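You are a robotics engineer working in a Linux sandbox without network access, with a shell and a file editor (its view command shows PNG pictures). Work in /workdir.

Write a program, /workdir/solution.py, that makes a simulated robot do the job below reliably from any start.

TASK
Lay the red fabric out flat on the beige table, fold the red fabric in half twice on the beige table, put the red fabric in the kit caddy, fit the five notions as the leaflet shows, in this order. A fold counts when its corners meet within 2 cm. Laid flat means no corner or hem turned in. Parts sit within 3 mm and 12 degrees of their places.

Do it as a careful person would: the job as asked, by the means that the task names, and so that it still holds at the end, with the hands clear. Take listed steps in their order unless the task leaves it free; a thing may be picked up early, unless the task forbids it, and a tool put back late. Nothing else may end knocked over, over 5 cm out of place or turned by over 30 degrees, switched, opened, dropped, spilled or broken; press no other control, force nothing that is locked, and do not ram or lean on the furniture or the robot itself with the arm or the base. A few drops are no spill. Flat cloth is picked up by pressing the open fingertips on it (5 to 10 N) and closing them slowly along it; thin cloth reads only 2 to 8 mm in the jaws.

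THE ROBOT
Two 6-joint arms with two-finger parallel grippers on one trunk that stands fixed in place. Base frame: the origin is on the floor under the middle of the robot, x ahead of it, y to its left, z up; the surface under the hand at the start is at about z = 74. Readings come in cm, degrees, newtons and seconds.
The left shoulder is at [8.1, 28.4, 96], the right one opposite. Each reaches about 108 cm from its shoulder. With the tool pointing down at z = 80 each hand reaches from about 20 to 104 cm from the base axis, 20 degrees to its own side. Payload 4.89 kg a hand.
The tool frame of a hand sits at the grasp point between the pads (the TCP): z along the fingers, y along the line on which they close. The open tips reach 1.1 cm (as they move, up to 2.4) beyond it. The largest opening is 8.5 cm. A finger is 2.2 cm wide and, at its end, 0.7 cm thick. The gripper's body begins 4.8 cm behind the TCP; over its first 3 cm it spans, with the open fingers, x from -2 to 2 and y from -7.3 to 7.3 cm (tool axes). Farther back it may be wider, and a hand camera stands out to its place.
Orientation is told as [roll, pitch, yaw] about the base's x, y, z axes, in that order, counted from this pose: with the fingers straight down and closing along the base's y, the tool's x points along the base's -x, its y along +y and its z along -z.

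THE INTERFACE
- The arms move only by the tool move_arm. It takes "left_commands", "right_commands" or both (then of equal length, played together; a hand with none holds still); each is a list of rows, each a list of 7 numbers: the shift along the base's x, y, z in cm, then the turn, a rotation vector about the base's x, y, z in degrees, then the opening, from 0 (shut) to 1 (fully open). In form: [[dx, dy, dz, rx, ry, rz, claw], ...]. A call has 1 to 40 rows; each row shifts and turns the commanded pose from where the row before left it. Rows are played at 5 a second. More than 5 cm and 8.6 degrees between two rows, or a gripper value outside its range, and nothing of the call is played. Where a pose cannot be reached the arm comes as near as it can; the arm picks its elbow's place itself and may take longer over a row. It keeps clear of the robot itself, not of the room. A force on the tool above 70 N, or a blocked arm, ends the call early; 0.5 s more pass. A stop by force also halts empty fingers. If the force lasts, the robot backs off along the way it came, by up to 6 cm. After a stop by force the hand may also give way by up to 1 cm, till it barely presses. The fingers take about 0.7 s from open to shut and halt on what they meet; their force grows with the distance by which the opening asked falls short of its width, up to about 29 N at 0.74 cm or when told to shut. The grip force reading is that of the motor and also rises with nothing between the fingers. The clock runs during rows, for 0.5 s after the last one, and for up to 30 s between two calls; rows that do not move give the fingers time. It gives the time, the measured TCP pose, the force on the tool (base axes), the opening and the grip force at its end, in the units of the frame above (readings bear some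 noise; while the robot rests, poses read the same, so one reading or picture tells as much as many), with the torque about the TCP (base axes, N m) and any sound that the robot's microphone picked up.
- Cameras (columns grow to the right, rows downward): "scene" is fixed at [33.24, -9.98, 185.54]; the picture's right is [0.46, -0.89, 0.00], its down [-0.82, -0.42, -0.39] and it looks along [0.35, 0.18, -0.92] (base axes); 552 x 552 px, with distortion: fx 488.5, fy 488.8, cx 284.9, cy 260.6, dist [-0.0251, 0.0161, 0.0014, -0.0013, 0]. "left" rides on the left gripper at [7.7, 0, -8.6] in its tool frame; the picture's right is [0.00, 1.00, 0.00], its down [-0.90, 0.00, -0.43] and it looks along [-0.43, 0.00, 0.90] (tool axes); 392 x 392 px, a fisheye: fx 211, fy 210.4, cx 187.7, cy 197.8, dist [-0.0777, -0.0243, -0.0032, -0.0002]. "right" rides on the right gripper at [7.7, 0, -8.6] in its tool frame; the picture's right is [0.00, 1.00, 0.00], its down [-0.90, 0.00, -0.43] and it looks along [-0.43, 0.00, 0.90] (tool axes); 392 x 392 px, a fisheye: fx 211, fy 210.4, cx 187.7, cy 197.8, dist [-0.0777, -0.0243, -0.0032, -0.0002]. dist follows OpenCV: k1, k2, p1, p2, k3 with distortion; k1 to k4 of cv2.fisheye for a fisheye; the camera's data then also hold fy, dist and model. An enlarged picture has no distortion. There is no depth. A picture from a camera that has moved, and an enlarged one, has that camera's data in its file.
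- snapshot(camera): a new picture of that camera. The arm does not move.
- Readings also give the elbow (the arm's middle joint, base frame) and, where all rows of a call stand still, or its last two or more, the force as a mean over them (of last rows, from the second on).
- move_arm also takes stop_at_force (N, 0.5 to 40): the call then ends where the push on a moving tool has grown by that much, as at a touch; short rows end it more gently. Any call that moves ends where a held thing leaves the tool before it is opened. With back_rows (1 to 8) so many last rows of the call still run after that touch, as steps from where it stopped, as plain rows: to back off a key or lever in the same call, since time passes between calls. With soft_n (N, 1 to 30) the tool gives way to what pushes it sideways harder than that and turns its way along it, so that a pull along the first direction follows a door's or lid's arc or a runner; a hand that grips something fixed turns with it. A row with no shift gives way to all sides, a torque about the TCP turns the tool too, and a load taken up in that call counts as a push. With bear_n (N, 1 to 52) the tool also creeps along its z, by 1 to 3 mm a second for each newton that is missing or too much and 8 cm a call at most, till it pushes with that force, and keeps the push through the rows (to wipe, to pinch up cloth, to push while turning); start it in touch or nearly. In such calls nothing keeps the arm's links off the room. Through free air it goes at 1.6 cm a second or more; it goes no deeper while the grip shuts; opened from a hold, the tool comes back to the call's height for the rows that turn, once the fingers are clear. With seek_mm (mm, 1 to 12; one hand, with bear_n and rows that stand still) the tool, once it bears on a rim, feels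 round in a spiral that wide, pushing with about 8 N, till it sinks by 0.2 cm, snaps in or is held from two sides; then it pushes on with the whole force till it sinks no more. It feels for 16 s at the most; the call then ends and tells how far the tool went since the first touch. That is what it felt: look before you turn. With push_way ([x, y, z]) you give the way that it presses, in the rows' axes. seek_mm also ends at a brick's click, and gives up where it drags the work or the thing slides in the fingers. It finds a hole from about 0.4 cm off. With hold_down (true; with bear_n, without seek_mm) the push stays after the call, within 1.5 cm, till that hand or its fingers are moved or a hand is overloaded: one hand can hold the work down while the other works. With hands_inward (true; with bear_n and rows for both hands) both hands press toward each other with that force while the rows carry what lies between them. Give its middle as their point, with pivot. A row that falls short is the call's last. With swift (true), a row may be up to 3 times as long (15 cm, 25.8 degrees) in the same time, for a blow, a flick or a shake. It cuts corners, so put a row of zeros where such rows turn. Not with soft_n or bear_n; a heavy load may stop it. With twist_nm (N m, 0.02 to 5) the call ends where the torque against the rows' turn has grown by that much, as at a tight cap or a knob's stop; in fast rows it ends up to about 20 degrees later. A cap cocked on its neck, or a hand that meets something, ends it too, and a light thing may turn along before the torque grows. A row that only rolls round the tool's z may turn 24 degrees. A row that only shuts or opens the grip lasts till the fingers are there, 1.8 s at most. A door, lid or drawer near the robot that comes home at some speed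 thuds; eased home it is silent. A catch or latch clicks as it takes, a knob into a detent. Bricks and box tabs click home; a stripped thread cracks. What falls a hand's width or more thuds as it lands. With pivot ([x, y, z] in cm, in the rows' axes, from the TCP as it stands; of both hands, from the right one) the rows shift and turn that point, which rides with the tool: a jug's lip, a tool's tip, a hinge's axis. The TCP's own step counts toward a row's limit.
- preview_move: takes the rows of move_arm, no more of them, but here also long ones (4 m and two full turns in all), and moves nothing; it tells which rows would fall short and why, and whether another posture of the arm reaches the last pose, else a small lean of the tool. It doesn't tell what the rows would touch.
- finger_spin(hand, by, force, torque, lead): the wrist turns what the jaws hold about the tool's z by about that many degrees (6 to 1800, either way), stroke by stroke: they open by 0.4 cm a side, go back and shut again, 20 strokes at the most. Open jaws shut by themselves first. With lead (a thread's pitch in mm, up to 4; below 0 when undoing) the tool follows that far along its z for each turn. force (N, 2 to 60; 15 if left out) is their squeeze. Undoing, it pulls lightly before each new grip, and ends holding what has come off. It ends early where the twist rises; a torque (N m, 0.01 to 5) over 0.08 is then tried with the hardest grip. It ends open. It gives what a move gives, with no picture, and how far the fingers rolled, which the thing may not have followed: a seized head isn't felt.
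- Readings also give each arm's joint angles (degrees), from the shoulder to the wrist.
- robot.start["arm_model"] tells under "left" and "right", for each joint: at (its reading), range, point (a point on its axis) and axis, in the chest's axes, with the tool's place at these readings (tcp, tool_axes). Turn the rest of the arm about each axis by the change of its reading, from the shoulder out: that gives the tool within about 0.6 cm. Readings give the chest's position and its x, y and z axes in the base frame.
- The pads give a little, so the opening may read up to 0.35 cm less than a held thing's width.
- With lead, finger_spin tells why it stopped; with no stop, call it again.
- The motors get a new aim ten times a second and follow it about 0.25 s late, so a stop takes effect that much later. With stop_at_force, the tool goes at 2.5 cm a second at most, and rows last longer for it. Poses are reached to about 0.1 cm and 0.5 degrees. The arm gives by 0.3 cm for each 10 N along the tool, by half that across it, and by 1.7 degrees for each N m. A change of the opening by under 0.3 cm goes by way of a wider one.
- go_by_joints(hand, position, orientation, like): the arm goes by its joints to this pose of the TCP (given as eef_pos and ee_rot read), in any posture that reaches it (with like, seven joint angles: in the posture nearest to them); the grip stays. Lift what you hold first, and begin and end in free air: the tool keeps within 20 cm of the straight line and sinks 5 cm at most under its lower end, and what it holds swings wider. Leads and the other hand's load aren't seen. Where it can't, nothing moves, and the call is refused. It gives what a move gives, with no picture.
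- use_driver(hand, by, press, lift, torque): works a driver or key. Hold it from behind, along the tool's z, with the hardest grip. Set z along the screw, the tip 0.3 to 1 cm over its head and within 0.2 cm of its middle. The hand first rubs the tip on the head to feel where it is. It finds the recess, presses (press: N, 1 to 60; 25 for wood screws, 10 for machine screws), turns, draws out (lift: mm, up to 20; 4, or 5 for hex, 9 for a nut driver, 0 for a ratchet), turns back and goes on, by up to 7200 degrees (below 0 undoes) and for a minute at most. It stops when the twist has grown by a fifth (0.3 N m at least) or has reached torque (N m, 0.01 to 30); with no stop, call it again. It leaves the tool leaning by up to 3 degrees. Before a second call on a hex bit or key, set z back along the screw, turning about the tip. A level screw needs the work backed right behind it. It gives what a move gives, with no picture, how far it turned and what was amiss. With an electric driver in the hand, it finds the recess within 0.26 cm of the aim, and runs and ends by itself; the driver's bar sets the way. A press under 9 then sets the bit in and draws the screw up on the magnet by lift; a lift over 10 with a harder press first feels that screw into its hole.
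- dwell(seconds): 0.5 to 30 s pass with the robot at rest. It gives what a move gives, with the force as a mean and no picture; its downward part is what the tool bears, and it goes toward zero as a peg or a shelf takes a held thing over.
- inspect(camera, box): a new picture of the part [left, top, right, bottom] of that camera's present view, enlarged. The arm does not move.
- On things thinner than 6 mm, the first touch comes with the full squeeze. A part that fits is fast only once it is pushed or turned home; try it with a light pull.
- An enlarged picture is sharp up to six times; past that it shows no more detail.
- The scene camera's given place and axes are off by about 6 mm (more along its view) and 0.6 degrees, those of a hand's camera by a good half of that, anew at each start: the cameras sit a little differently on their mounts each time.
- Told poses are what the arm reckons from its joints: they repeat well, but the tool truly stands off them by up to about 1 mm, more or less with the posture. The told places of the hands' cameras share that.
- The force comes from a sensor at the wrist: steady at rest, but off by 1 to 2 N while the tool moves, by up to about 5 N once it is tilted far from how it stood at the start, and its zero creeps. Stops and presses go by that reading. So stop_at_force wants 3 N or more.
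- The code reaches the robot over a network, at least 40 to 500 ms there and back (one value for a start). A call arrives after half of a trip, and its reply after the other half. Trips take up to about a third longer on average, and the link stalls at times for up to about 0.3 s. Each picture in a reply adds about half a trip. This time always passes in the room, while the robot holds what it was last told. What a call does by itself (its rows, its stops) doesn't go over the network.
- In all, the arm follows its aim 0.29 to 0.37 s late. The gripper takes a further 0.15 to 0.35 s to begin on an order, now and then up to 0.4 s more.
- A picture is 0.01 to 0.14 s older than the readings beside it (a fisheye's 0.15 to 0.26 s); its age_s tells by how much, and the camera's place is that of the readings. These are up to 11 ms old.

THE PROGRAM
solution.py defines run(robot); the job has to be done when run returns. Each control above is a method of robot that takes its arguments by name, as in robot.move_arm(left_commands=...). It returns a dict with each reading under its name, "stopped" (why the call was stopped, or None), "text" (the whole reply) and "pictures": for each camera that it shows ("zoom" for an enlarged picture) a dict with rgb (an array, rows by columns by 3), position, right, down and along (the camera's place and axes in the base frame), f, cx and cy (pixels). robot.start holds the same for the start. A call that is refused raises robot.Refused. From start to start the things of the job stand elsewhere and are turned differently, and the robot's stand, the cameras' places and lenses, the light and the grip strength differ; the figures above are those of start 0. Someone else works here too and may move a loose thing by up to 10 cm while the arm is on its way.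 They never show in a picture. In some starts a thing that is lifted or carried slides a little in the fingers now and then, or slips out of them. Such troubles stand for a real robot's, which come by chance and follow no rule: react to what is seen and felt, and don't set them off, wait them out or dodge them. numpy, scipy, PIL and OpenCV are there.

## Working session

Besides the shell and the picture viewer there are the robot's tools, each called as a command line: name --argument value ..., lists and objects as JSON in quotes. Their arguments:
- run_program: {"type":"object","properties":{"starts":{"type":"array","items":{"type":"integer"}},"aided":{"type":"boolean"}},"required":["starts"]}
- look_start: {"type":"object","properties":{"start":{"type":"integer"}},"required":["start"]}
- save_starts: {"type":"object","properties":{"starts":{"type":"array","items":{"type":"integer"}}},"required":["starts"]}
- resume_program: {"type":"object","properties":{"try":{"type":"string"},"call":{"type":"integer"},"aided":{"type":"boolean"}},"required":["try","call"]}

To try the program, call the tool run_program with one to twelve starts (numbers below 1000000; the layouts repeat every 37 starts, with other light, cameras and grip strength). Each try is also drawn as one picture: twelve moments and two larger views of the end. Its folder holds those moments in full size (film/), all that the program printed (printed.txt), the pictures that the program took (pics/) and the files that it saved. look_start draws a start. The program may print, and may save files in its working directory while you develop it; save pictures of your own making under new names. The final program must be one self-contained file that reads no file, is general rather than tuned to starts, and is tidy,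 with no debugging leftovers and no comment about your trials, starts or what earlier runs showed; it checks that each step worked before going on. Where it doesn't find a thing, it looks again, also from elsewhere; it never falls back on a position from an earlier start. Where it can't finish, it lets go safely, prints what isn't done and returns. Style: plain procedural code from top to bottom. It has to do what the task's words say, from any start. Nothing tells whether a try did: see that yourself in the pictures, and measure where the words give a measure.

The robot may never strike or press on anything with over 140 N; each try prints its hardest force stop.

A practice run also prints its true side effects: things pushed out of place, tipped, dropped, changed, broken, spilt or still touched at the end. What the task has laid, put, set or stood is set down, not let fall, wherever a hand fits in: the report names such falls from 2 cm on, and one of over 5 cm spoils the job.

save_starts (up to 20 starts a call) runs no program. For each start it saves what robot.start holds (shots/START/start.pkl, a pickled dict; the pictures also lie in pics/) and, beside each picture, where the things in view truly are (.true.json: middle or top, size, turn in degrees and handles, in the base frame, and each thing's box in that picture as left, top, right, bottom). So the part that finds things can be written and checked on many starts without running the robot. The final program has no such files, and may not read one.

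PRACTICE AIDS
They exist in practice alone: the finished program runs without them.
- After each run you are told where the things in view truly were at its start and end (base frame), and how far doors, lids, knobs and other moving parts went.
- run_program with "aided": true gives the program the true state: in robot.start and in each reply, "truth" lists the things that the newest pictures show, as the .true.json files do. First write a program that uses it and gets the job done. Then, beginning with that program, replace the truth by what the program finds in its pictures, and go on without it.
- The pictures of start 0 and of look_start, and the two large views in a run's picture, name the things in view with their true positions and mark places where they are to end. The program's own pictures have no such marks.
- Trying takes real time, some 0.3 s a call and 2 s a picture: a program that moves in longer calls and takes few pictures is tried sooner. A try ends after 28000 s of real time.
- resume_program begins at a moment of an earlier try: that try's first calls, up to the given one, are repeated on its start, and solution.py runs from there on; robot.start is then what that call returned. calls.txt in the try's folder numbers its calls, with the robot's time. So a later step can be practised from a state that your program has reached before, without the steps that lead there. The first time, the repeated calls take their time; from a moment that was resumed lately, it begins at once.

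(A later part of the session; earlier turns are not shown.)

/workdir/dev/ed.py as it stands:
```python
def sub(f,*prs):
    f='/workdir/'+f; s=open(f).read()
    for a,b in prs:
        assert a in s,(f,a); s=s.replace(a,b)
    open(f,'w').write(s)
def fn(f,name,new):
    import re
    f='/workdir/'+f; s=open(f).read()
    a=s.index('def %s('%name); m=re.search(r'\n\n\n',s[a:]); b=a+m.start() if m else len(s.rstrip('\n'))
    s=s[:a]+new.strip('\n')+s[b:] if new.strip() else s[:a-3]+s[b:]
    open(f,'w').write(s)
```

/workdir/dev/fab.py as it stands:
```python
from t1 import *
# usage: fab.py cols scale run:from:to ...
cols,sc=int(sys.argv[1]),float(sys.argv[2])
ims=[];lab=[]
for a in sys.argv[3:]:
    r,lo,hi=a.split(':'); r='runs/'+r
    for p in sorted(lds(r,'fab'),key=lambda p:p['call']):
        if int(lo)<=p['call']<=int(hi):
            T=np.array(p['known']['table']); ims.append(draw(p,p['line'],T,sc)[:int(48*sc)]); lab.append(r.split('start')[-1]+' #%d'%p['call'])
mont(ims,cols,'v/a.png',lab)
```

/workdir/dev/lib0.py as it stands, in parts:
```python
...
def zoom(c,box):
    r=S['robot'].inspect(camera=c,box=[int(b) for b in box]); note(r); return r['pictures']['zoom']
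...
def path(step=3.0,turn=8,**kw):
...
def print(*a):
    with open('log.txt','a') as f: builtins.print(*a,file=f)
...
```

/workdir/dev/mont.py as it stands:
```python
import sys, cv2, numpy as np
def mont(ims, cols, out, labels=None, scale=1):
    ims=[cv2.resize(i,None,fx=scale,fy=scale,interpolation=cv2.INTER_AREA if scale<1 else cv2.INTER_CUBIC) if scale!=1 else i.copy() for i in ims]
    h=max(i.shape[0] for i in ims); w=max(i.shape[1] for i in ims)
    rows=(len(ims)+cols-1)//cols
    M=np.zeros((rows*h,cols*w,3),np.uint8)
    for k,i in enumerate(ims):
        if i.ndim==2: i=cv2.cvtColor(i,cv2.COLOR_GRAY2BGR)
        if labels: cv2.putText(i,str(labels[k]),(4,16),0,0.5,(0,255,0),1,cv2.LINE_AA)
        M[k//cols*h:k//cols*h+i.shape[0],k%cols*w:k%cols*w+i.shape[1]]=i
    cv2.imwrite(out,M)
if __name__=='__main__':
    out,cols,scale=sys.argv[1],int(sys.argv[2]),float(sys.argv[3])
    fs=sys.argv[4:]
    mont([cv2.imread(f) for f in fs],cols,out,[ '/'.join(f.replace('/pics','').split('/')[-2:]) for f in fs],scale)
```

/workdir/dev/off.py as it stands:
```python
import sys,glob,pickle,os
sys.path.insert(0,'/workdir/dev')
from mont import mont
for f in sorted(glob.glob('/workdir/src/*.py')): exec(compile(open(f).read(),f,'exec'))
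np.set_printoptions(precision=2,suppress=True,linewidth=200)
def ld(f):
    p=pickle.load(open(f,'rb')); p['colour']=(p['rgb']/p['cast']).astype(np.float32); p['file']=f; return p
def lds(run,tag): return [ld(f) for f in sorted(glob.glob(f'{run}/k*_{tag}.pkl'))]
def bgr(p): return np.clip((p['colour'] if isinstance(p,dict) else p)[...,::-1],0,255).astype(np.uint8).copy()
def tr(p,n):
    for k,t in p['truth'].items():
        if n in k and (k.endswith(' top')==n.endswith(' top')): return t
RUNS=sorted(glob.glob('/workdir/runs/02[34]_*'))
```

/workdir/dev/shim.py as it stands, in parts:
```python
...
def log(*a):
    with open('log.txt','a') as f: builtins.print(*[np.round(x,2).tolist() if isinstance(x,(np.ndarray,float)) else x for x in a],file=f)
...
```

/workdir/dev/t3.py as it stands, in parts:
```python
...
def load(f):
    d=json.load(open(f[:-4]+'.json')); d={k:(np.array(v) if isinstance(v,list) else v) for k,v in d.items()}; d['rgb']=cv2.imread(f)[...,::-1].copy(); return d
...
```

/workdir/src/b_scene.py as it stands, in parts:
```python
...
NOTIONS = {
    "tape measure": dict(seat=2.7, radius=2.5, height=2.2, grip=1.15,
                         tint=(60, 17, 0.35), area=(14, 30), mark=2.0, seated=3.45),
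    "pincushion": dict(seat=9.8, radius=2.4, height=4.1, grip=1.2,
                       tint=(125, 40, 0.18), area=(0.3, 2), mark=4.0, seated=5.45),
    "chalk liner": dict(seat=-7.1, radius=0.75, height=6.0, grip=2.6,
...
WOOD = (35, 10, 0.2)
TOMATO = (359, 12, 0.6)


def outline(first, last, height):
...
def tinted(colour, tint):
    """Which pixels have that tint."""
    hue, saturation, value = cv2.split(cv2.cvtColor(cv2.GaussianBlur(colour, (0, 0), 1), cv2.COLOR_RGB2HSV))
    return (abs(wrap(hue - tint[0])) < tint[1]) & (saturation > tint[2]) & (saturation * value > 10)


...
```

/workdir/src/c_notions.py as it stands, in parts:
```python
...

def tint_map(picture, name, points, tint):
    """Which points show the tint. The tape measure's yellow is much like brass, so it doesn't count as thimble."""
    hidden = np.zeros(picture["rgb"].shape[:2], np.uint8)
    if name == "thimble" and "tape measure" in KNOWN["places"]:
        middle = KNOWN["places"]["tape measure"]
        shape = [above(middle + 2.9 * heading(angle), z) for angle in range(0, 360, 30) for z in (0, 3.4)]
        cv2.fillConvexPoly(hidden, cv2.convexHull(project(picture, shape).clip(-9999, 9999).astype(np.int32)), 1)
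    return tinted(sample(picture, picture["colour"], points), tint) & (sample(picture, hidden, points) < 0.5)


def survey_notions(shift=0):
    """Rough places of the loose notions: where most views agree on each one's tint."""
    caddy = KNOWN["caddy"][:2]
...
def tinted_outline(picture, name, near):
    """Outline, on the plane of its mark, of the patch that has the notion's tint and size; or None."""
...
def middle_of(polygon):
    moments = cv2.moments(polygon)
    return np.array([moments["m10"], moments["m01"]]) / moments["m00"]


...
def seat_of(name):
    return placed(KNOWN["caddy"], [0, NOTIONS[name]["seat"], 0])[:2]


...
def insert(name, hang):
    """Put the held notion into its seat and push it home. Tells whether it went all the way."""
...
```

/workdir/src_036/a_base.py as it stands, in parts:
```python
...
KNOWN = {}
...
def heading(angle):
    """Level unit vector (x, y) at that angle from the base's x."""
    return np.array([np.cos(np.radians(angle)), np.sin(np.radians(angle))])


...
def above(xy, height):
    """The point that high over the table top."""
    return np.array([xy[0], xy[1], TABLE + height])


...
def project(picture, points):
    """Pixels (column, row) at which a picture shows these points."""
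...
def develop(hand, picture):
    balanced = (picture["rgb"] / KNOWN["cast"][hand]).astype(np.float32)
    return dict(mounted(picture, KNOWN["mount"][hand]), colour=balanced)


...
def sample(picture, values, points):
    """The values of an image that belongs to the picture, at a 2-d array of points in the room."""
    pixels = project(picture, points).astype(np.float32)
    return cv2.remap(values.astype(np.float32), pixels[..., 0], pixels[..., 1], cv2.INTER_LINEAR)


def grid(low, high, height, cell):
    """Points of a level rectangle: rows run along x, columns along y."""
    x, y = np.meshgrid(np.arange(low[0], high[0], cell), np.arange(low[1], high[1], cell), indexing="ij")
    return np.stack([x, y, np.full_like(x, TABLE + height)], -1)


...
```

View /workdir/v/a.png

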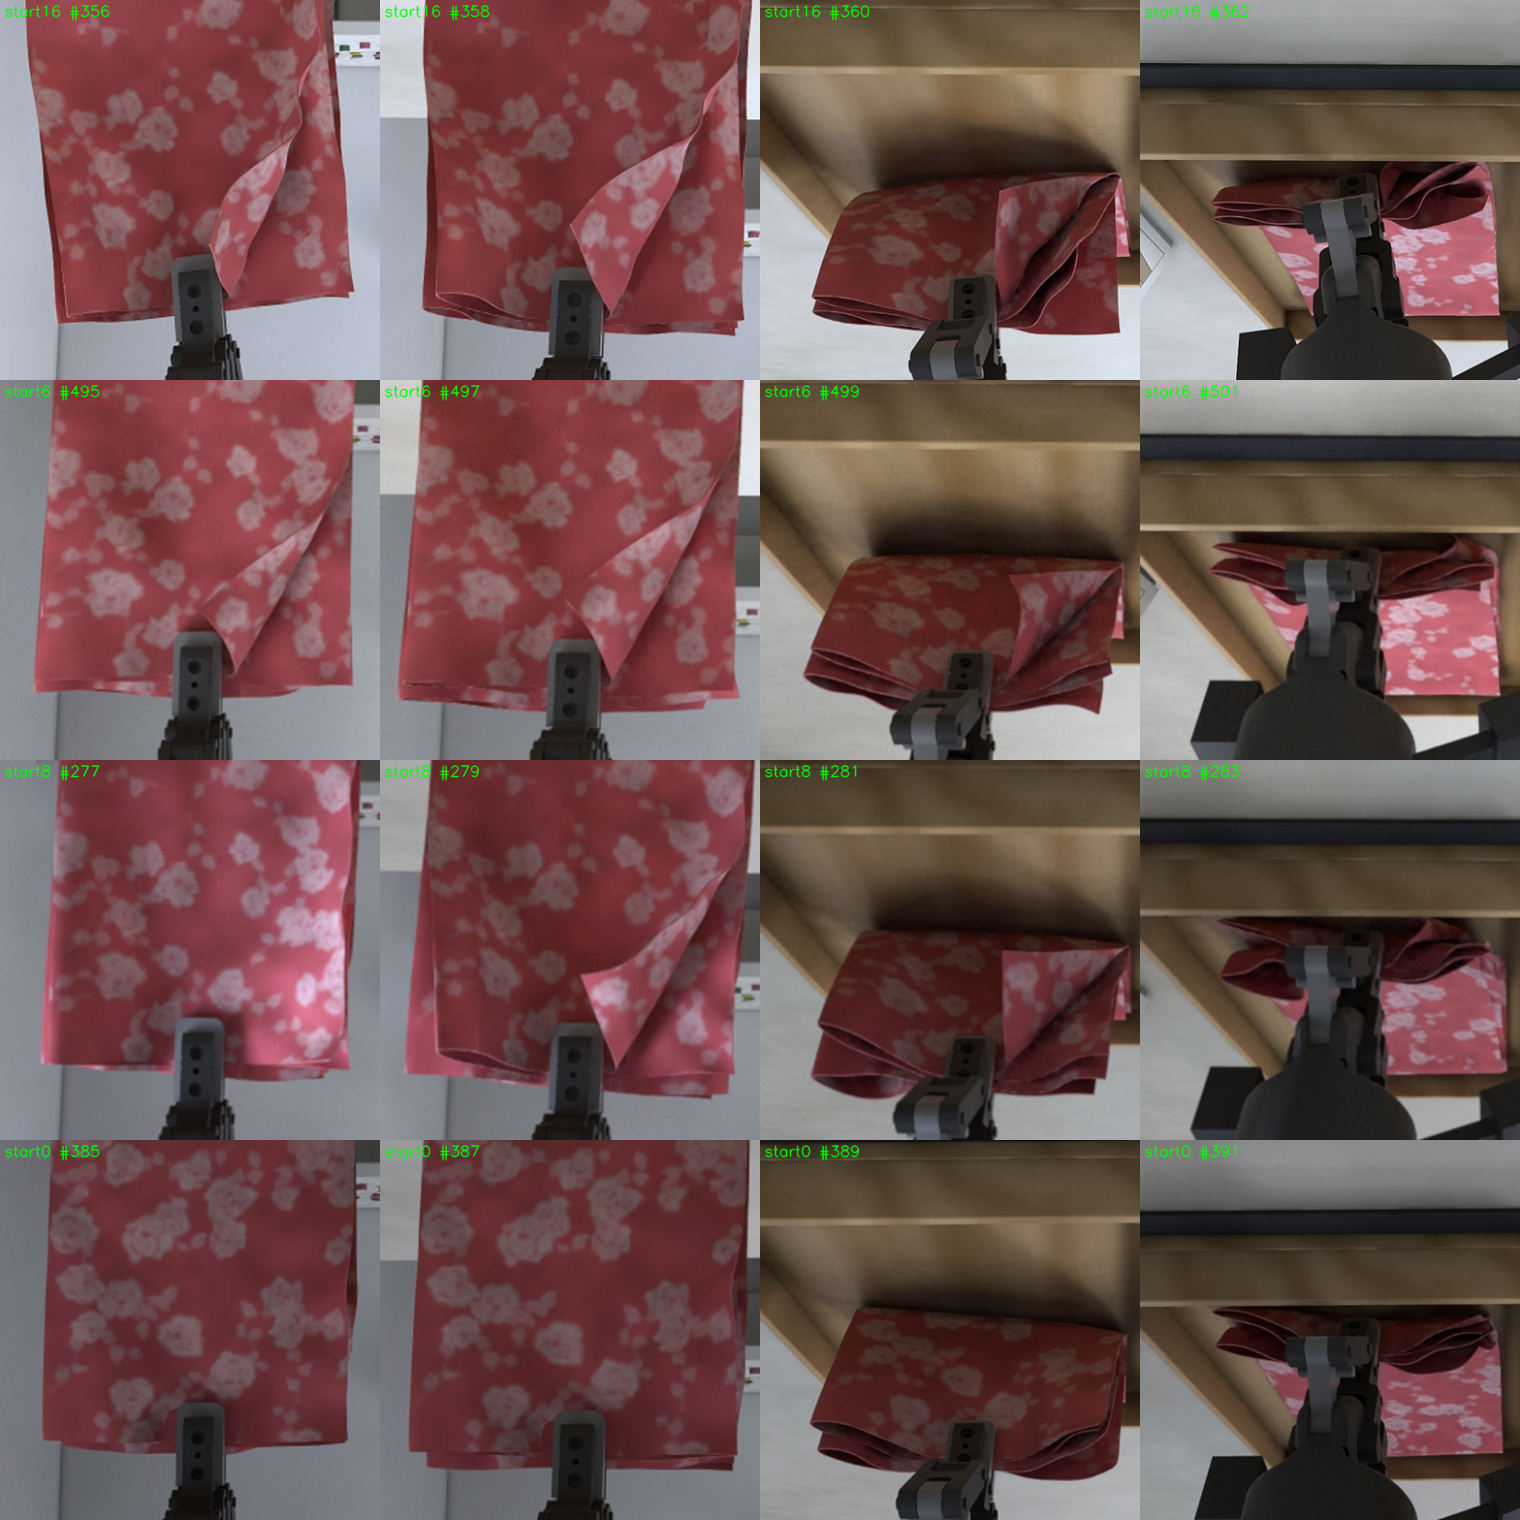

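```bash
cd /workdir && python3 dev/fab.py 6 4.2 037_start12:100:500
```

```text
(no output)
```

View /workdir/v/a.png

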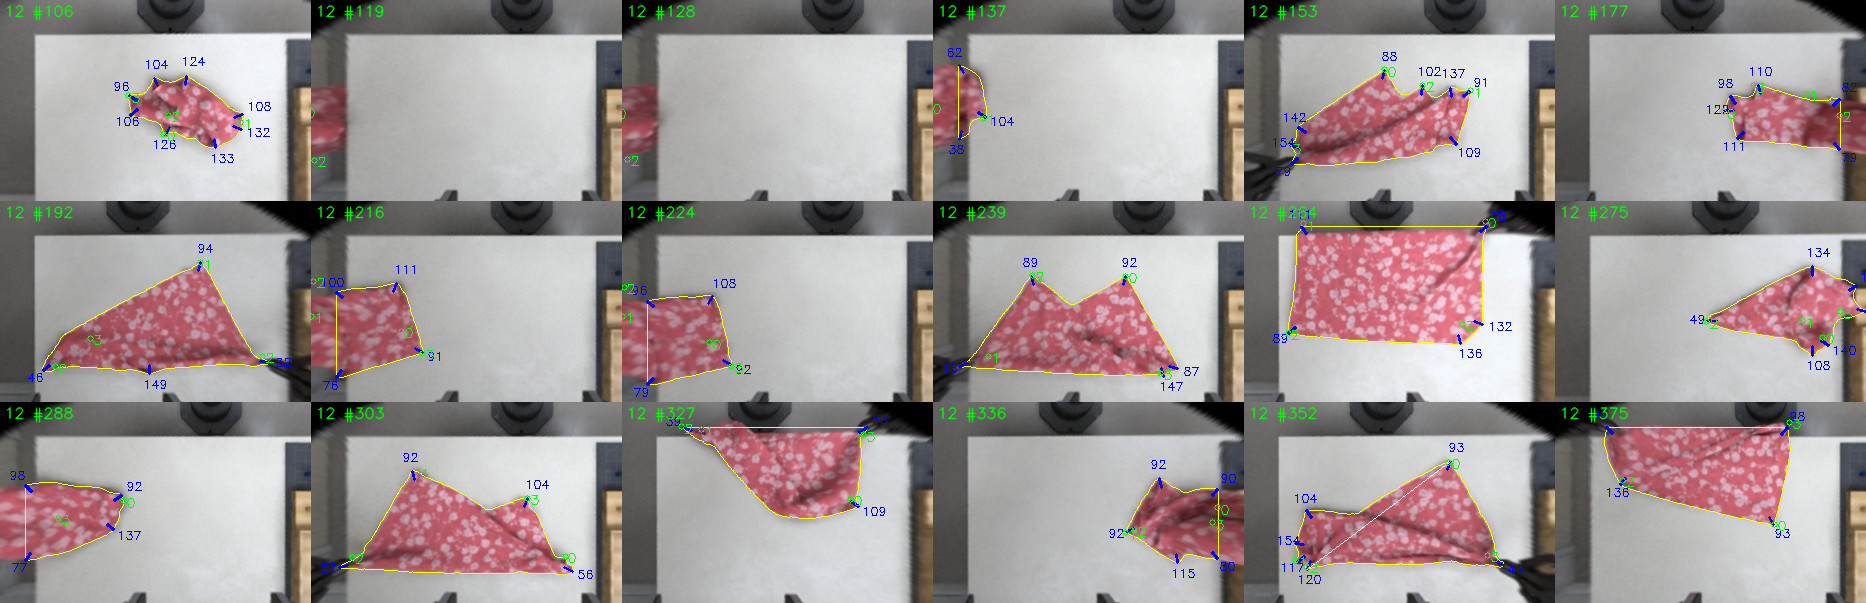

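```bash
cd /workdir && grep -n -E "^>|Error" runs/037_start12/log.txt | sed -n '/insert.*thimble/,$p' | cut -c1-200; echo; grep -n -E "^>|Error|  #" runs/037_start8/log.txt | sed -n '/fit_notion.*glue/,$p' | cut -c1-260 | head -50
```

```text
493:> insert #526 t1156 thimble 2.83 -> True [2.23, 1.87]
500:> find_caddy #538 t1173 -> None [-10.43, 0.01, 0.0]
502:> sight_notion #542 t1178 thimble -> None -
510:> sight_notion #564 t1202 thimble -> None -
518:> sight_notion #586 t1226 thimble -> None -
526:> sight_notion #608 t1249 thimble -> None -
534:> sight_notion #630 t1273 thimble -> None -
542:> sight_notion #652 t1298 thimble -> None -
558:    raise RuntimeError(f"the {name} wasn't found")
559:RuntimeError: the thimble wasn't found

359:> fit_notion #442 t811 glue pen -> None 
360:  #444 t=813 l5 [52.41, 43.5, 84.95] [-0.1, 0.1, 0.1] F[0.2, -0.2, -0.5] o8.53
361:  #447 t=815 l5 [52.42, 55.53, 85.07] [0.0, 0.1, 0.1] F[0.3, 0.1, -0.5] o8.53
362:> sight_notion #448 t815 thimble -> [[52.3, 49.7, 74.9], 0.0] [[0.0, 0.1, -0.2], 0, None]
363:> plan_grip #448 t815 thimble [52.3, 49.7, 74.9] 0.0 -> [3.58, [[52.3, 49.7, 76.83], [0.0, 0.0, 90.0], 3.2], 2.83] 
364:  #449 t=819 l15 [52.25, 49.6, 79.34] [-0.1, -0.2, 89.6] F[0.6, 0.4, 0.1] o3.21
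365:  #450 t=821 l5 [52.36, 49.64, 77.14] [-0.1, -0.2, 89.5] F[0.1, -0.2, 0.0] o3.21
366:  #451 t=822 l2 [52.29, 49.78, 76.82] [-0.1, -0.2, 90.0] F[0.2, 0.2, -0.4] o3.21
367:  #452 t=823 l2 [52.29, 49.67, 76.85] [0.4, 0.1, 90.0] F[0.2, -0.1, -0.1] o3.21
368:  #453 t=824 l2 [52.33, 49.71, 76.84] [-0.1, -0.2, 90.0] F[0.3, 0.6, -0.7] o3.21
369:  #454 t=827 l5 [52.32, 49.71, 76.83] [-0.3, 0.3, 90.0] F[0.6, 0.0, -0.5] o1.89
370:  #455 t=835 l34 [60.33, 19.39, 81.73] [0.1, -0.3, 89.2] F[0.4, 0.1, -0.1] o1.89
371:  #456 t=836 l2 [60.43, 19.43, 81.74] [-0.2, 0.1, 88.7] F[0.2, -0.1, -0.4] o1.89
372:  #457 t=840 l25 [60.39, 19.34, 80.02] [-0.2, 0.1, 88.7] F[0.6, 0.1, 0.7] o1.89 stopped in row 15 (left hand): the force on the tool changed by as much as was asked; the commanded pose now lies on the row's line, as far along as t
373:  #458 t=857 l5 [60.32, 19.46, 79.64] [0.5, 0.1, 88.6] F[-4.9, 1.4, 9.5] o1.89 the left tool went since the first touch: [-0.13, 0.11, -0.25]
374:> insert #458 t857 thimble 2.83 -> False [2.81, 1.89]
375:  #459 t=863 l23 [52.65, 20.07, 78.5] [-0.3, -0.1, 90.2] F[0.3, -0.4, -0.6] o1.89
376:  #460 t=866 l18 [52.71, 20.06, 77.26] [-0.3, 0.0, 90.2] F[0.2, 0.4, 1.0] o1.89 stopped in row 11 (left hand): the force on the tool changed by as much as was asked; the commanded pose now lies on the row's line, as far along as t
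377:  #461 t=868 l3 [52.71, 20.06, 77.28] [-0.3, 0.0, 90.1] F[0.0, 0.3, -0.2] o3.13
378:  #462 t=869 l4 [52.64, 20.05, 80.22] [-0.2, 0.0, 90.1] F[0.1, 0.2, -1.2] o3.16
379:  #463 t=870 l2 [52.62, 20.07, 85.98] [-0.3, 0.0, 90.1] F[0.4, 0.0, -0.5] o3.16
380:> set_aside #463 t870 thimble 2.83 -> None 
381:  #465 t=874 l14 [66.0, 31.95, 104.02] [0.1, -0.2, 0.1] F[0.3, 0.1, -0.7] o8.53
382:  #468 t=878 l14 [60.62, 26.33, 86.02] [0.3, 0.2, 88.6] F[0.2, 0.3, -0.6] o8.53
383:  #471 t=880 l6 [61.04, 41.31, 86.02] [-0.2, 0.0, 88.5] F[0.0, 0.3, -0.5] o8.53
384:> find_caddy #472 t880 -> None [-10.43, 0.83, -1.83]
385:  #474 t=884 l14 [52.77, 14.02, 85.04] [0.1, -0.1, 0.1] F[0.5, 0.5, -0.8] o8.53
386:> sight_notion #476 t884 thimble -> None -
387:  #478 t=886 l5 [60.65, 5.69, 91.96] [-0.1, 0.3, -0.4] F[0.5, 0.0, -1.0] o8.53
388:  #481 t=889 l6 [72.65, 12.78, 91.99] [0.1, -0.1, 0.1] F[0.3, -0.2, -0.7] o8.53
389:  #484 t=891 l6 [60.61, 24.7, 91.99] [0.1, -0.2, 0.1] F[0.3, -0.4, -0.8] o8.53
390:  #487 t=893 l6 [60.7, 38.77, 92.03] [-0.3, 0.2, 0.0] F[0.2, -0.3, -0.5] o8.53
391:  #490 t=896 l7 [74.68, 50.75, 91.96] [-0.1, -0.1, 0.0] F[0.1, -0.1, -0.2] o8.53
392:  #493 t=898 l6 [60.62, 58.68, 92.04] [-0.1, -0.1, 0.0] F[0.2, -0.5, -1.1] o8.53
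393:  #496 t=902 l13 [53.24, 14.35, 84.92] [0.1, 0.0, 0.1] F[0.2, -0.1, -0.6] o8.53
394:> sight_notion #498 t902 thimble -> None -
395:  #500 t=905 l6 [62.67, 5.72, 91.99] [0.1, 0.0, 0.1] F[0.2, 0.3, -0.6] o8.53
396:  #503 t=907 l6 [74.73, 12.73, 92.07] [0.1, 0.0, 0.1] F[0.4, -0.2, -0.4] o8.53
397:  #506 t=909 l6 [62.63, 24.75, 91.98] [-0.1, 0.2, -0.4] F[0.2, -0.2, -0.9] o8.53
398:  #509 t=912 l6 [62.65, 38.69, 91.96] [0.2, -0.1, 0.1] F[0.7, -0.1, -0.5] o8.53
399:  #512 t=914 l7 [76.69, 50.72, 92.02] [0.0, 0.1, 0.1] F[0.3, -0.5, -0.7] o8.53
400:  #515 t=916 l6 [62.59, 58.69, 92.05] [-0.1, -0.2, 0.1] F[0.4, 0.0, -0.6] o8.53
401:  #518 t=920 l13 [53.0, 14.43, 84.98] [-0.1, -0.2, 0.1] F[0.2, 0.6, -0.7] o8.53
402:> sight_notion #520 t920 thimble -> None -
403:  #522 t=923 l6 [64.74, 5.7, 91.95] [0.1, 0.5, 0.1] F[0.1, 0.1, -0.8] o8.53
404:  #525 t=925 l6 [76.68, 12.7, 92.01] [0.0, -0.1, -0.4] F[-0.2, -0.2, -1.0] o8.53
405:  #528 t=927 l6 [64.64, 24.71, 92.0] [0.0, -0.2, 0.0] F[0.5, 0.1, -0.9] o8.53
406:  #531 t=930 l6 [64.68, 38.77, 92.0] [0.1, 0.0, 0.0] F[0.3, -0.2, -0.6] o8.53
407:  #534 t=932 l7 [78.75, 50.7, 91.99] [0.1, 0.0, 0.0] F[0.3, 0.1, -0.6] o8.53
408:  #537 t=934 l6 [64.61, 58.75, 92.02] [-0.2, 0.2, 0.0] F[0.3, -0.1, -0.9] o8.53
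```

```bash
cd /workdir && ls runs/037_start12/pics | tail -70 | tr '\n' ' '; echo; ls runs/037_start8/pics | tail -60 | tr '\n' ' '; grep -n "^> seat" runs/037_start*/log.txt | grep thimble; sed -n 536,545p runs/037_start12/calls.txt | cut -c1-150
```

```text
617_left.json 617_left.png 620_zoom.json 620_zoom.png 621_left.json 621_left.png 624_left.json 624_left.png 627_left.json 627_left.png 630_left.json 630_left.png 633_left.json 633_left.png 637_left.json 637_left.png 640_left.json 640_left.png 643_zoom.json 643_zoom.png 644_left.json 644_left.png 647_left.json 647_left.png 650_left.json 650_left.png 653_left.json 653_left.png 656_left.json 656_left.png 659_left.json 659_left.png 662_left.json 662_left.png 665_zoom.json 665_zoom.png 666_left.json 666_left.png 669_left.json 669_left.png 672_left.json 672_left.png 675_left.json 675_left.png 678_left.json 678_left.png 681_left.json 681_left.png 684_left.json 684_left.png 687_zoom.json 687_zoom.png 688_left.json 688_left.png 691_left.json 691_left.png 694_left.json 694_left.png 698_left.json 698_left.png 701_left.json 701_left.png 704_left.json 704_left.png 707_left.json 707_left.png 710_zoom.json 710_zoom.png 711_left.json 711_left.png 
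559_left.json 559_left.png 562_left.json 562_left.png 565_left.json 565_left.png 568_left.json 568_left.png 571_zoom.json 571_zoom.png 572_left.json 572_left.png 575_left.json 575_left.png 578_left.json 578_left.png 581_left.json 581_left.png 584_left.json 584_left.png 587_left.json 587_left.png 590_left.json 590_left.png 593_zoom.json 593_zoom.png 594_left.json 594_left.png 597_left.json 597_left.png 600_left.json 600_left.png 603_left.json 603_left.png 606_left.json 606_left.png 610_left.json 610_left.png 613_left.json 613_left.png 616_zoom.json 616_zoom.png 617_left.json 617_left.png 620_left.json 620_left.png 623_left.json 623_left.png 626_left.json 626_left.png 629_left.json 629_left.png 632_left.json 632_left.png 635_left.json 635_left.png 638_zoom.json 638_zoom.png 639_left.json 639_left.png runs/037_start0/log.txt:525:> seat thimble [0.16, 4.13] -> 
runs/037_start10/log.txt:407:> seat thimble [0.15, 4.25] -> 
runs/037_start14/log.txt:467:> seat thimble [0.02, 4.14] -> 
runs/037_start15/log.txt:449:> seat thimble [0.04, 4.14] -> 
runs/037_start16/log.txt:466:> seat thimble [0.12, 4.19] -> 
runs/037_start17/log.txt:435:> seat thimble [0.04, 4.18] -> 
runs/037_start18/log.txt:421:> seat thimble [0.07, 4.18] -> 
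runs/037_start19/log.txt:434:> seat thimble [0.1, 4.19] -> 
runs/037_start7/log.txt:473:> seat thimble [0.1, 4.19] -> 
536 1171.2 s preview_move
537 1173.4 s move_arm
538 1173.8 s inspect
539 1174.3 s preview_move
540 1178.2 s move_arm
541 1178.5 s inspect
542 1179.0 s snapshot
543 1179.6 s preview_move
544 1181.6 s move_arm
545 1182.0 s snapshot
```

```bash
cd /workdir && ls runs/037_start12/pics/*zoom.png | tail -7 | tr '\n' ' '; ls runs/037_start8/pics/*zoom.png | tail -7| tr '\n' ' '; python3 dev/mont.py v/a.png 4 1 runs/037_start12/pics/710_zoom.png runs/037_start12/pics/711_left.png runs/037_start8/pics/638_zoom.png runs/037_start8/pics/639_left.png
```

```text
runs/037_start12/pics/595_zoom.png runs/037_start12/pics/598_zoom.png runs/037_start12/pics/620_zoom.png runs/037_start12/pics/643_zoom.png runs/037_start12/pics/665_zoom.png runs/037_start12/pics/687_zoom.png runs/037_start12/pics/710_zoom.png runs/037_start8/pics/523_zoom.png runs/037_start8/pics/526_zoom.png runs/037_start8/pics/548_zoom.png runs/037_start8/pics/571_zoom.png runs/037_start8/pics/593_zoom.png runs/037_start8/pics/616_zoom.png runs/037_start8/pics/638_zoom.png 
```

View /workdir/v/a.png

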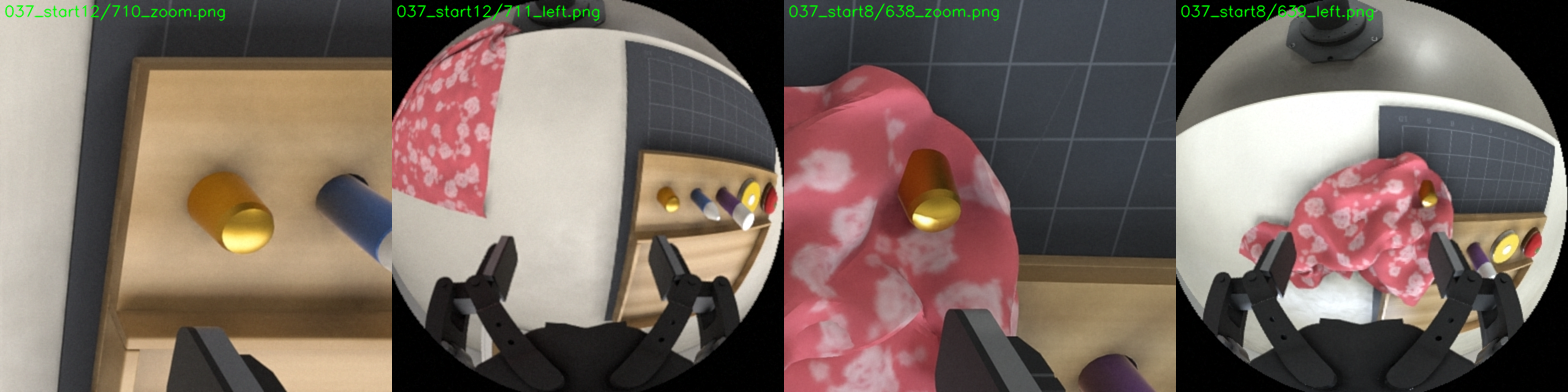

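```bash
cd /workdir && cat runs/037_start12/pics/710_zoom.json | head -c 600; cat > dev/th.py <<'E'
from off import *
import json
def pic(run,f):
    j=json.load(open(f[:-4]+'.json')); st=[eval(l[6:]) for l in open(run+'/log.txt') if l.startswith('STATE')][0]
    p={k:(np.array(v) if isinstance(v,list) else v) for k,v in j.items()}; p['rgb']=cv2.imread(f)[...,::-1].copy()
    KNOWN.update(cast={k:np.array(v) for k,v in st['cast'].items()},mount={k:np.array(v) for k,v in st['mount'].items()},table=np.array(st['table']),caddy=np.array(st['caddy']),places={})
    return develop('left',p)
if __name__=='__main__':
  ims=[];lab=[]
  for run in sorted(glob.glob('runs/037_*')):
    if run[-7:] in('_start6','_start8'): continue
    for f in sorted(glob.glob(run+'/pics/*zoom.png'))[-2:]:
        p=pic(run,f); near=seat_of('thimble')
        NOTIONS['thimble']['area']=(0.1,9)
        h=tinted_outline(p,'thimble',near)
        pts=grid(near-4,near+4,3.2,0.04); c=sample(p,p['colour'],pts); H=cv2.cvtColor(cv2.GaussianBlur(c,(0,0),1),cv2.COLOR_RGB2HSV)
        m=tinted(c,NOTIONS['thimble']['tint']); m2=tinted(c,(42,14,0.78))
        im=bgr(c); o=im.copy(); o[m2]=(255,0,0); o[m]=(0,255,0)
        print(run[-7:],KNOWN['cast']['left'],None if h is None else round(cv2.contourArea(h),2),np.percentile(H[m2][:,0],(5,50,95)),np.percentile(H[m2][:,1],(5,50,95)))
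        ims.append(np.vstack([im,o])); lab.append(run[-7:])
  mont(ims,10,'v/a.png',lab,0.9)
E
python3 dev/th.py
```

```text
{"position": [58.36, 10.87, 93.62], "right": [0.002, 1.0, -0.0023], "down": [0.9029, -0.0009, 0.4298], "along": [0.4298, -0.0029, -0.9029], "f": 615.7, "cx": -51.0, "cy": 206.8, "age_s": 0.186}_start0 [1.1  1.01 0.89] 2.18 [34.76 36.05 40.06] [0.79 0.86 0.89]
_start0 [1.1  1.01 0.89] 2.09 [34.67 36.08 39.7 ] [0.8  0.87 0.9 ]
start10 [1.07 1.01 0.92] 2.07 [34.28 35.62 40.41] [0.79 0.86 0.88]
start10 [1.07 1.01 0.92] 1.96 [34.06 35.47 38.71] [0.79 0.85 0.88]
start12 [1.05 1.   0.95] 1.39 [34.39 35.78 39.77] [0.79 0.86 0.88]
start12 [1.05 1.   0.95] 1.61 [34.42 35.94 40.07] [0.79 0.86 0.89]
start14 [1.1 1.  0.9] 1.91 [35.25 36.87 40.73] [0.79 0.84 0.86]
start14 [1.1 1.  0.9] 1.95 [34.93 36.55 39.  ] [0.79 0.85 0.86]
start15 [1.01 1.01 0.97] 1.84 [34.39 35.44 39.08] [0.79 0.84 0.86]
start15 [1.01 1.01 0.97] 1.99 [34.23 35.42 39.5 ] [0.79 0.85 0.87]
start16 [1.07 1.01 0.92] 1.87 [34.41 36.01 40.22] [0.79 0.85 0.88]
start16 [1.07 1.01 0.92] 1.95 [34.14 35.78 38.58] [0.79 0.86 0.88]
start17 [1.09 1.01 0.9 ] 2.08 [34.34 35.94 40.23] [0.79 0.87 0.9 ]
start17 [1.09 1.01 0.9 ] 2.0 [34.45 35.8  39.38] [0.79 0.86 0.89]
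start18 [1.06 1.   0.94] 2.05 [34.08 35.75 40.14] [0.79 0.85 0.87]
start18 [1.06 1.   0.94] 1.98 [34.25 35.78 39.38] [0.79 0.86 0.88]
start19 [1.01 1.02 0.97] 2.13 [34.42 35.6  40.23] [0.79 0.84 0.86]
start19 [1.01 1.02 0.97] 2.03 [34.31 35.47 39.22] [0.79 0.84 0.87]
_start7 [1.05 1.01 0.94] 2.16 [34.49 35.7  40.03] [0.79 0.85 0.87]
_start7 [1.05 1.01 0.94] 2.03 [34.15 35.53 39.16] [0.79 0.85 0.87]
```

View /workdir/v/a.png

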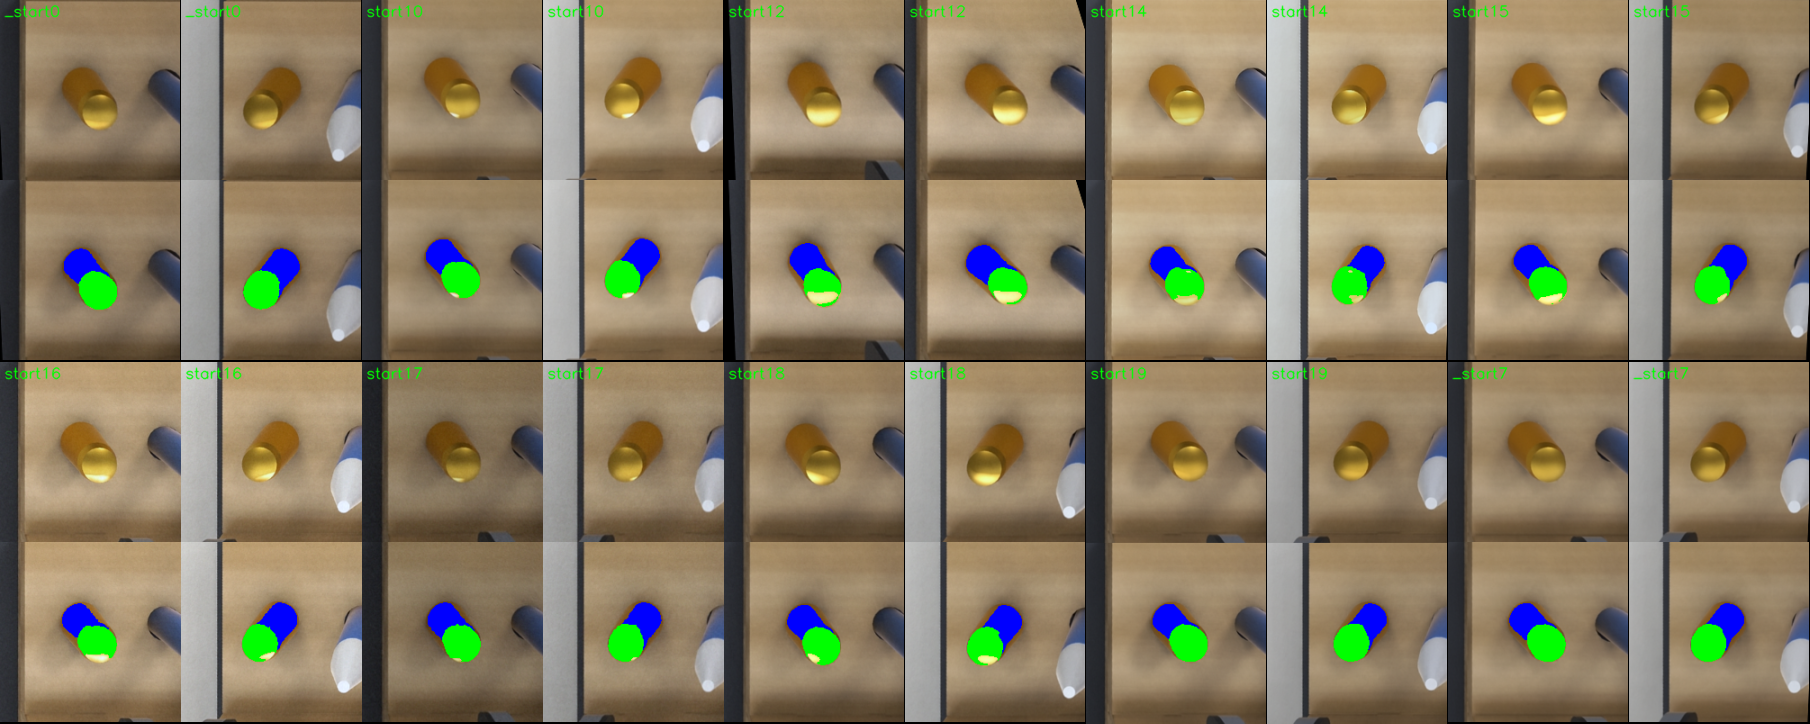

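```bash
cd /workdir && cat > dev/th2.py <<'E'
from th import *
res=[]
for run in sorted(glob.glob('runs/03[67]_*')):
    fs=sorted(glob.glob(run+'/pics/*zoom.png'))
    for f in fs:
        p=pic(run,f)
        m=tinted(p['colour'],(37,6,0.78)); m=cv2.morphologyEx(m.astype(np.uint8),cv2.MORPH_OPEN,np.ones((5,5)))
        res.append((m.sum(),run,f,f in fs[-2:]))
res=[r for r in sorted(res,reverse=True) if not r[3]]
print([r[0] for r in res[:80:2]])
ims=[];lab=[]
for s,run,f,_ in res[:96:4]:
    p=pic(run,f); m=tinted(p['colour'],(37,6,0.78)); o=bgr(p); o[m]=(255,0,0); ims.append(o); lab.append(f[5:].replace('/pics',''))
mont(ims,8,'v/a.png',lab,0.55)
E
python3 dev/th2.py
```

```text
[np.uint64(2635), np.uint64(2569), np.uint64(2510), np.uint64(2429), np.uint64(2307), np.uint64(2150), np.uint64(2126), np.uint64(2110), np.uint64(2084), np.uint64(2034), np.uint64(2019), np.uint64(2004), np.uint64(2001), np.uint64(1983), np.uint64(1944), np.uint64(1929), np.uint64(1907), np.uint64(1899), np.uint64(1895), np.uint64(1884), np.uint64(1883), np.uint64(1874), np.uint64(1871), np.uint64(1860), np.uint64(1848), np.uint64(1842), np.uint64(1838), np.uint64(1833), np.uint64(1827), np.uint64(1824), np.uint64(1821), np.uint64(1809), np.uint64(1783), np.uint64(1775), np.uint64(1775), np.uint64(1767), np.uint64(1756), np.uint64(1729), np.uint64(1726), np.uint64(1705)]
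```

View /workdir/v/a.png

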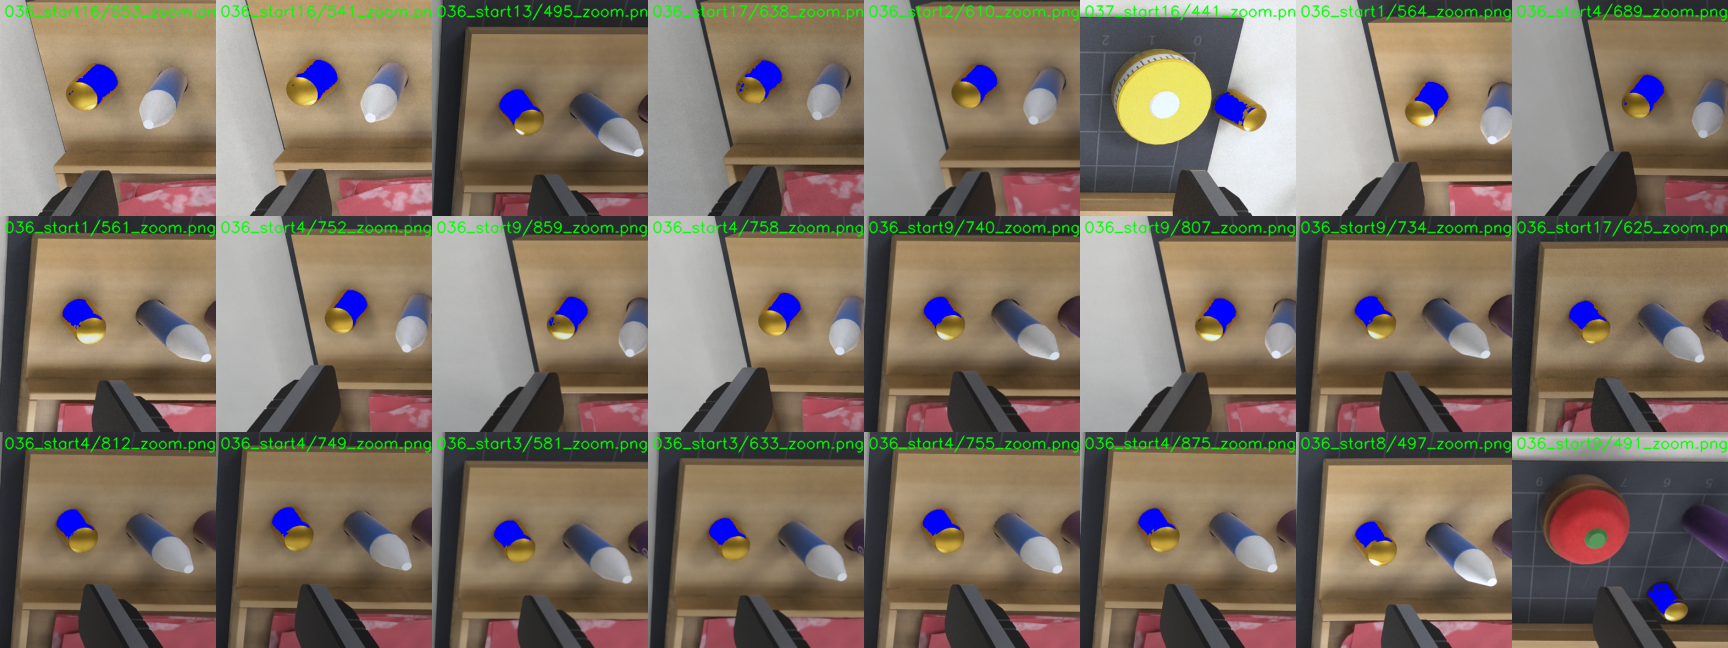

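```bash
cd /workdir && cat dev/ed.py && python3 - <<'E'
import sys; sys.path.insert(0,'dev')
from ed import *
sub('src/b_scene.py',('TOMATO = (359, 12, 0.6)\n','TOMATO = (359, 12, 0.6)\nBRASS_ON_WOOD = (37, 6, 0.76)\n'))
fn('src/c_notions.py','tint_map','''def tint_map(picture, name, points, tint):
    """Which points show the tint. The thimble mirrors the wood it stands on and is much like the tape measure."""
    colour = sample(picture, picture["colour"], points)
    if name != "thimble":
        return tinted(colour, tint)
    hidden = np.zeros(picture["rgb"].shape[:2], np.uint8)
    if "tape measure" in KNOWN["places"]:
        middle = KNOWN["places"]["tape measure"]
        shape = [above(middle + 2.9 * heading(angle), z) for angle in range(0, 360, 30) for z in (0, 3.4)]
        cv2.fillConvexPoly(hidden, cv2.convexHull(project(picture, shape).clip(-9999, 9999).astype(np.int32)), 1)
    return (tinted(colour, tint) | tinted(colour, BRASS_ON_WOOD)) & (sample(picture, hidden, points) < 0.5)
''')
E
cat > dev/th3.py <<'E'
from th import *
for run in sorted(glob.glob('runs/037_*')):
    if run[-7:] in('_start6','_start8'): continue
    rays=[];A=[]
    for f in sorted(glob.glob(run+'/pics/*zoom.png'))[-2:]:
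        p=pic(run,f); near=seat_of('thimble'); h=tinted_outline(p,'thimble',near); A.append(cv2.contourArea(h))
        way=above(middle_of(h),3.2)-p['position']; rays.append((np.eye(3)-np.outer(way,way)/(way@way),p['position']))
    m=np.linalg.solve(sum(a for a,_ in rays),sum(a@e for a,e in rays)); print(run,np.array(A),m-above(near,0))
E
python3 dev/th3.py; grep -n "thimble" runs/037_start0/log.txt runs/037_start17/log.txt | cut -c1-220
```

```text
def sub(f,*prs):
    f='/workdir/'+f; s=open(f).read()
    for a,b in prs:
        assert a in s,(f,a); s=s.replace(a,b)
    open(f,'w').write(s)
def fn(f,name,new):
    import re
    f='/workdir/'+f; s=open(f).read()
    a=s.index('def %s('%name); m=re.search(r'\n\n\n',s[a:]); b=a+m.start() if m else len(s.rstrip('\n'))
    s=s[:a]+new.strip('\n')+s[b:] if new.strip() else s[:a-3]+s[b:]
    open(f,'w').write(s)
runs/037_start0 [3.98 4.06] [0.4 0.  3.2]
runs/037_start10 [3.86 3.89] [-0.12 -0.02  3.29]
runs/037_start12 [3.29 3.66] [0.06 0.01 3.14]
runs/037_start14 [3.6 3.7] [0.2  0.02 3.18]
runs/037_start15 [3.56 3.78] [0.15 0.05 3.18]
runs/037_start16 [3.59 3.93] [-0.03 -0.08  3.21]
runs/037_start17 [3.87 3.82] [-0.01  0.06  3.22]
runs/037_start18 [3.8  3.91] [ 0.11 -0.03  3.22]
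runs/037_start19 [3.85 3.74] [-0.03  0.15  3.26]
runs/037_start7 [3.94 3.8 ] [-0.   -0.06  3.27]
runs/037_start0/log.txt:45:> sight_notion #89 t140 thimble -> [[60.99, 12.08, 75.03], 0.0] [[0.09, 0.08, -0.07], 0, None]
runs/037_start0/log.txt:46:> plan_grip #89 t140 thimble [60.99, 12.08, 75.03] 0.0 -> [5.83, [[60.99, 12.08, 76.83], [0.0, 0.0, 90.0], 3.2], 2.83] 
runs/037_start0/log.txt:56:> set_aside #98 t168 thimble 2.83 -> None 
runs/037_start0/log.txt:57:STATE {'table': [43.542, -39.868], 'caddy': [60.777, 35.005, -0.028], 'mat': 35.005, 'mount': {'left': [0.458, -0.317, 0.409, -0.004, 0.214, 0.034], 'right': [-0.095, -0.164, -0.652, -0.295, 0.
runs/037_start0/log.txt:460:> sight_notion #537 t1204 thimble -> [[52.67, 30.9, 75.36], 0.3] [[0.07, 0.0, -0.04], 0, None]
runs/037_start0/log.txt:461:> plan_grip #537 t1204 thimble [52.67, 30.9, 75.36] 0.3 -> [1.33, [[52.67, 30.9, 77.13], [0.0, 0.0, 60.0], 3.2], 2.83] 
runs/037_start0/log.txt:468:> insert #543 t1223 thimble 2.83 -> False [4.91, 0.0]
runs/037_start0/log.txt:477:> sight_notion #559 t1247 thimble -> None -
runs/037_start0/log.txt:480:> sight_notion #565 t1254 thimble -> [[54.81, 26.9, 75.38], 0.29] [[0.11, 0.0, -0.02], 0, None]
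runs/037_start0/log.txt:481:> sits_in_seat #565 t1254 thimble -> False 
runs/037_start0/log.txt:484:> sight_notion #571 t1261 thimble -> [[54.84, 26.91, 75.34], 0.28] [[0.14, 0.01, -0.06], 0, None]
runs/037_start0/log.txt:485:> plan_grip #571 t1261 thimble [54.84, 26.91, 75.34] 0.28 -> [0.91, [[54.84, 26.91, 77.11], [0.0, 0.0, 0.0], 3.2], 2.83] 
runs/037_start0/log.txt:495:> set_aside #580 t1285 thimble 2.83 -> None 
runs/037_start0/log.txt:502:> sight_notion #595 t1306 thimble -> [[52.62, 26.93, 75.35], 0.29] [[0.12, 0.03, -0.05], 0, None]
runs/037_start0/log.txt:503:> plan_grip #595 t1306 thimble [52.62, 26.93, 75.35] 0.29 -> [1.25, [[52.62, 26.93, 77.12], [0.0, 0.0, 90.0], 3.2], 2.83] 
runs/037_start0/log.txt:514:> insert #605 t1336 thimble 2.83 -> True [2.16, 1.75]
runs/037_start0/log.txt:524:> sight_notion #623 t1363 thimble -> [[61.16, 23.99, 78.13], 2.2] [[0.16, -0.01, 0.83], 0, None]
runs/037_start0/log.txt:525:> seat thimble [0.16, 4.13] -> 
runs/037_start0/log.txt:526:> sits_in_seat #623 t1363 thimble -> True 
runs/037_start0/log.txt:527:> fit_notion #623 t1363 thimble -> None 
runs/037_start17/log.txt:42:STATE {'table': [53.642, -49.894], 'caddy': [70.624, 25.048, 0.003], 'mat': 25.048, 'mount': {'left': [0.051, 0.004, -0.736, -0.143, 0.222, 0.251], 'right': [-0.023, 0.007, -0.461, -0.418, 0.6
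runs/037_start17/log.txt:416:> sight_notion #503 t1010 thimble -> [[58.92, 53.59, 74.96], 0.0] [[-0.08, 0.09, -0.14], 0, None]
runs/037_start17/log.txt:417:> plan_grip #503 t1010 thimble [58.92, 53.59, 74.96] 0.0 -> [7.41, [[58.92, 53.59, 76.83], [0.0, 0.0, 90.0], 3.2], 2.83] 
runs/037_start17/log.txt:423:> insert #508 t1030 thimble 2.83 -> False [4.88, 0.0]
runs/037_start17/log.txt:434:> sight_notion #529 t1057 thimble -> [[70.61, 14.09, 78.18], 2.2] [[-0.09, -0.01, 0.88], 0, None]
runs/037_start17/log.txt:435:> seat thimble [0.04, 4.18] -> 
runs/037_start17/log.txt:436:> sits_in_seat #529 t1057 thimble -> True 
runs/037_start17/log.txt:437:> fit_notion #529 t1057 thimble -> None 
```

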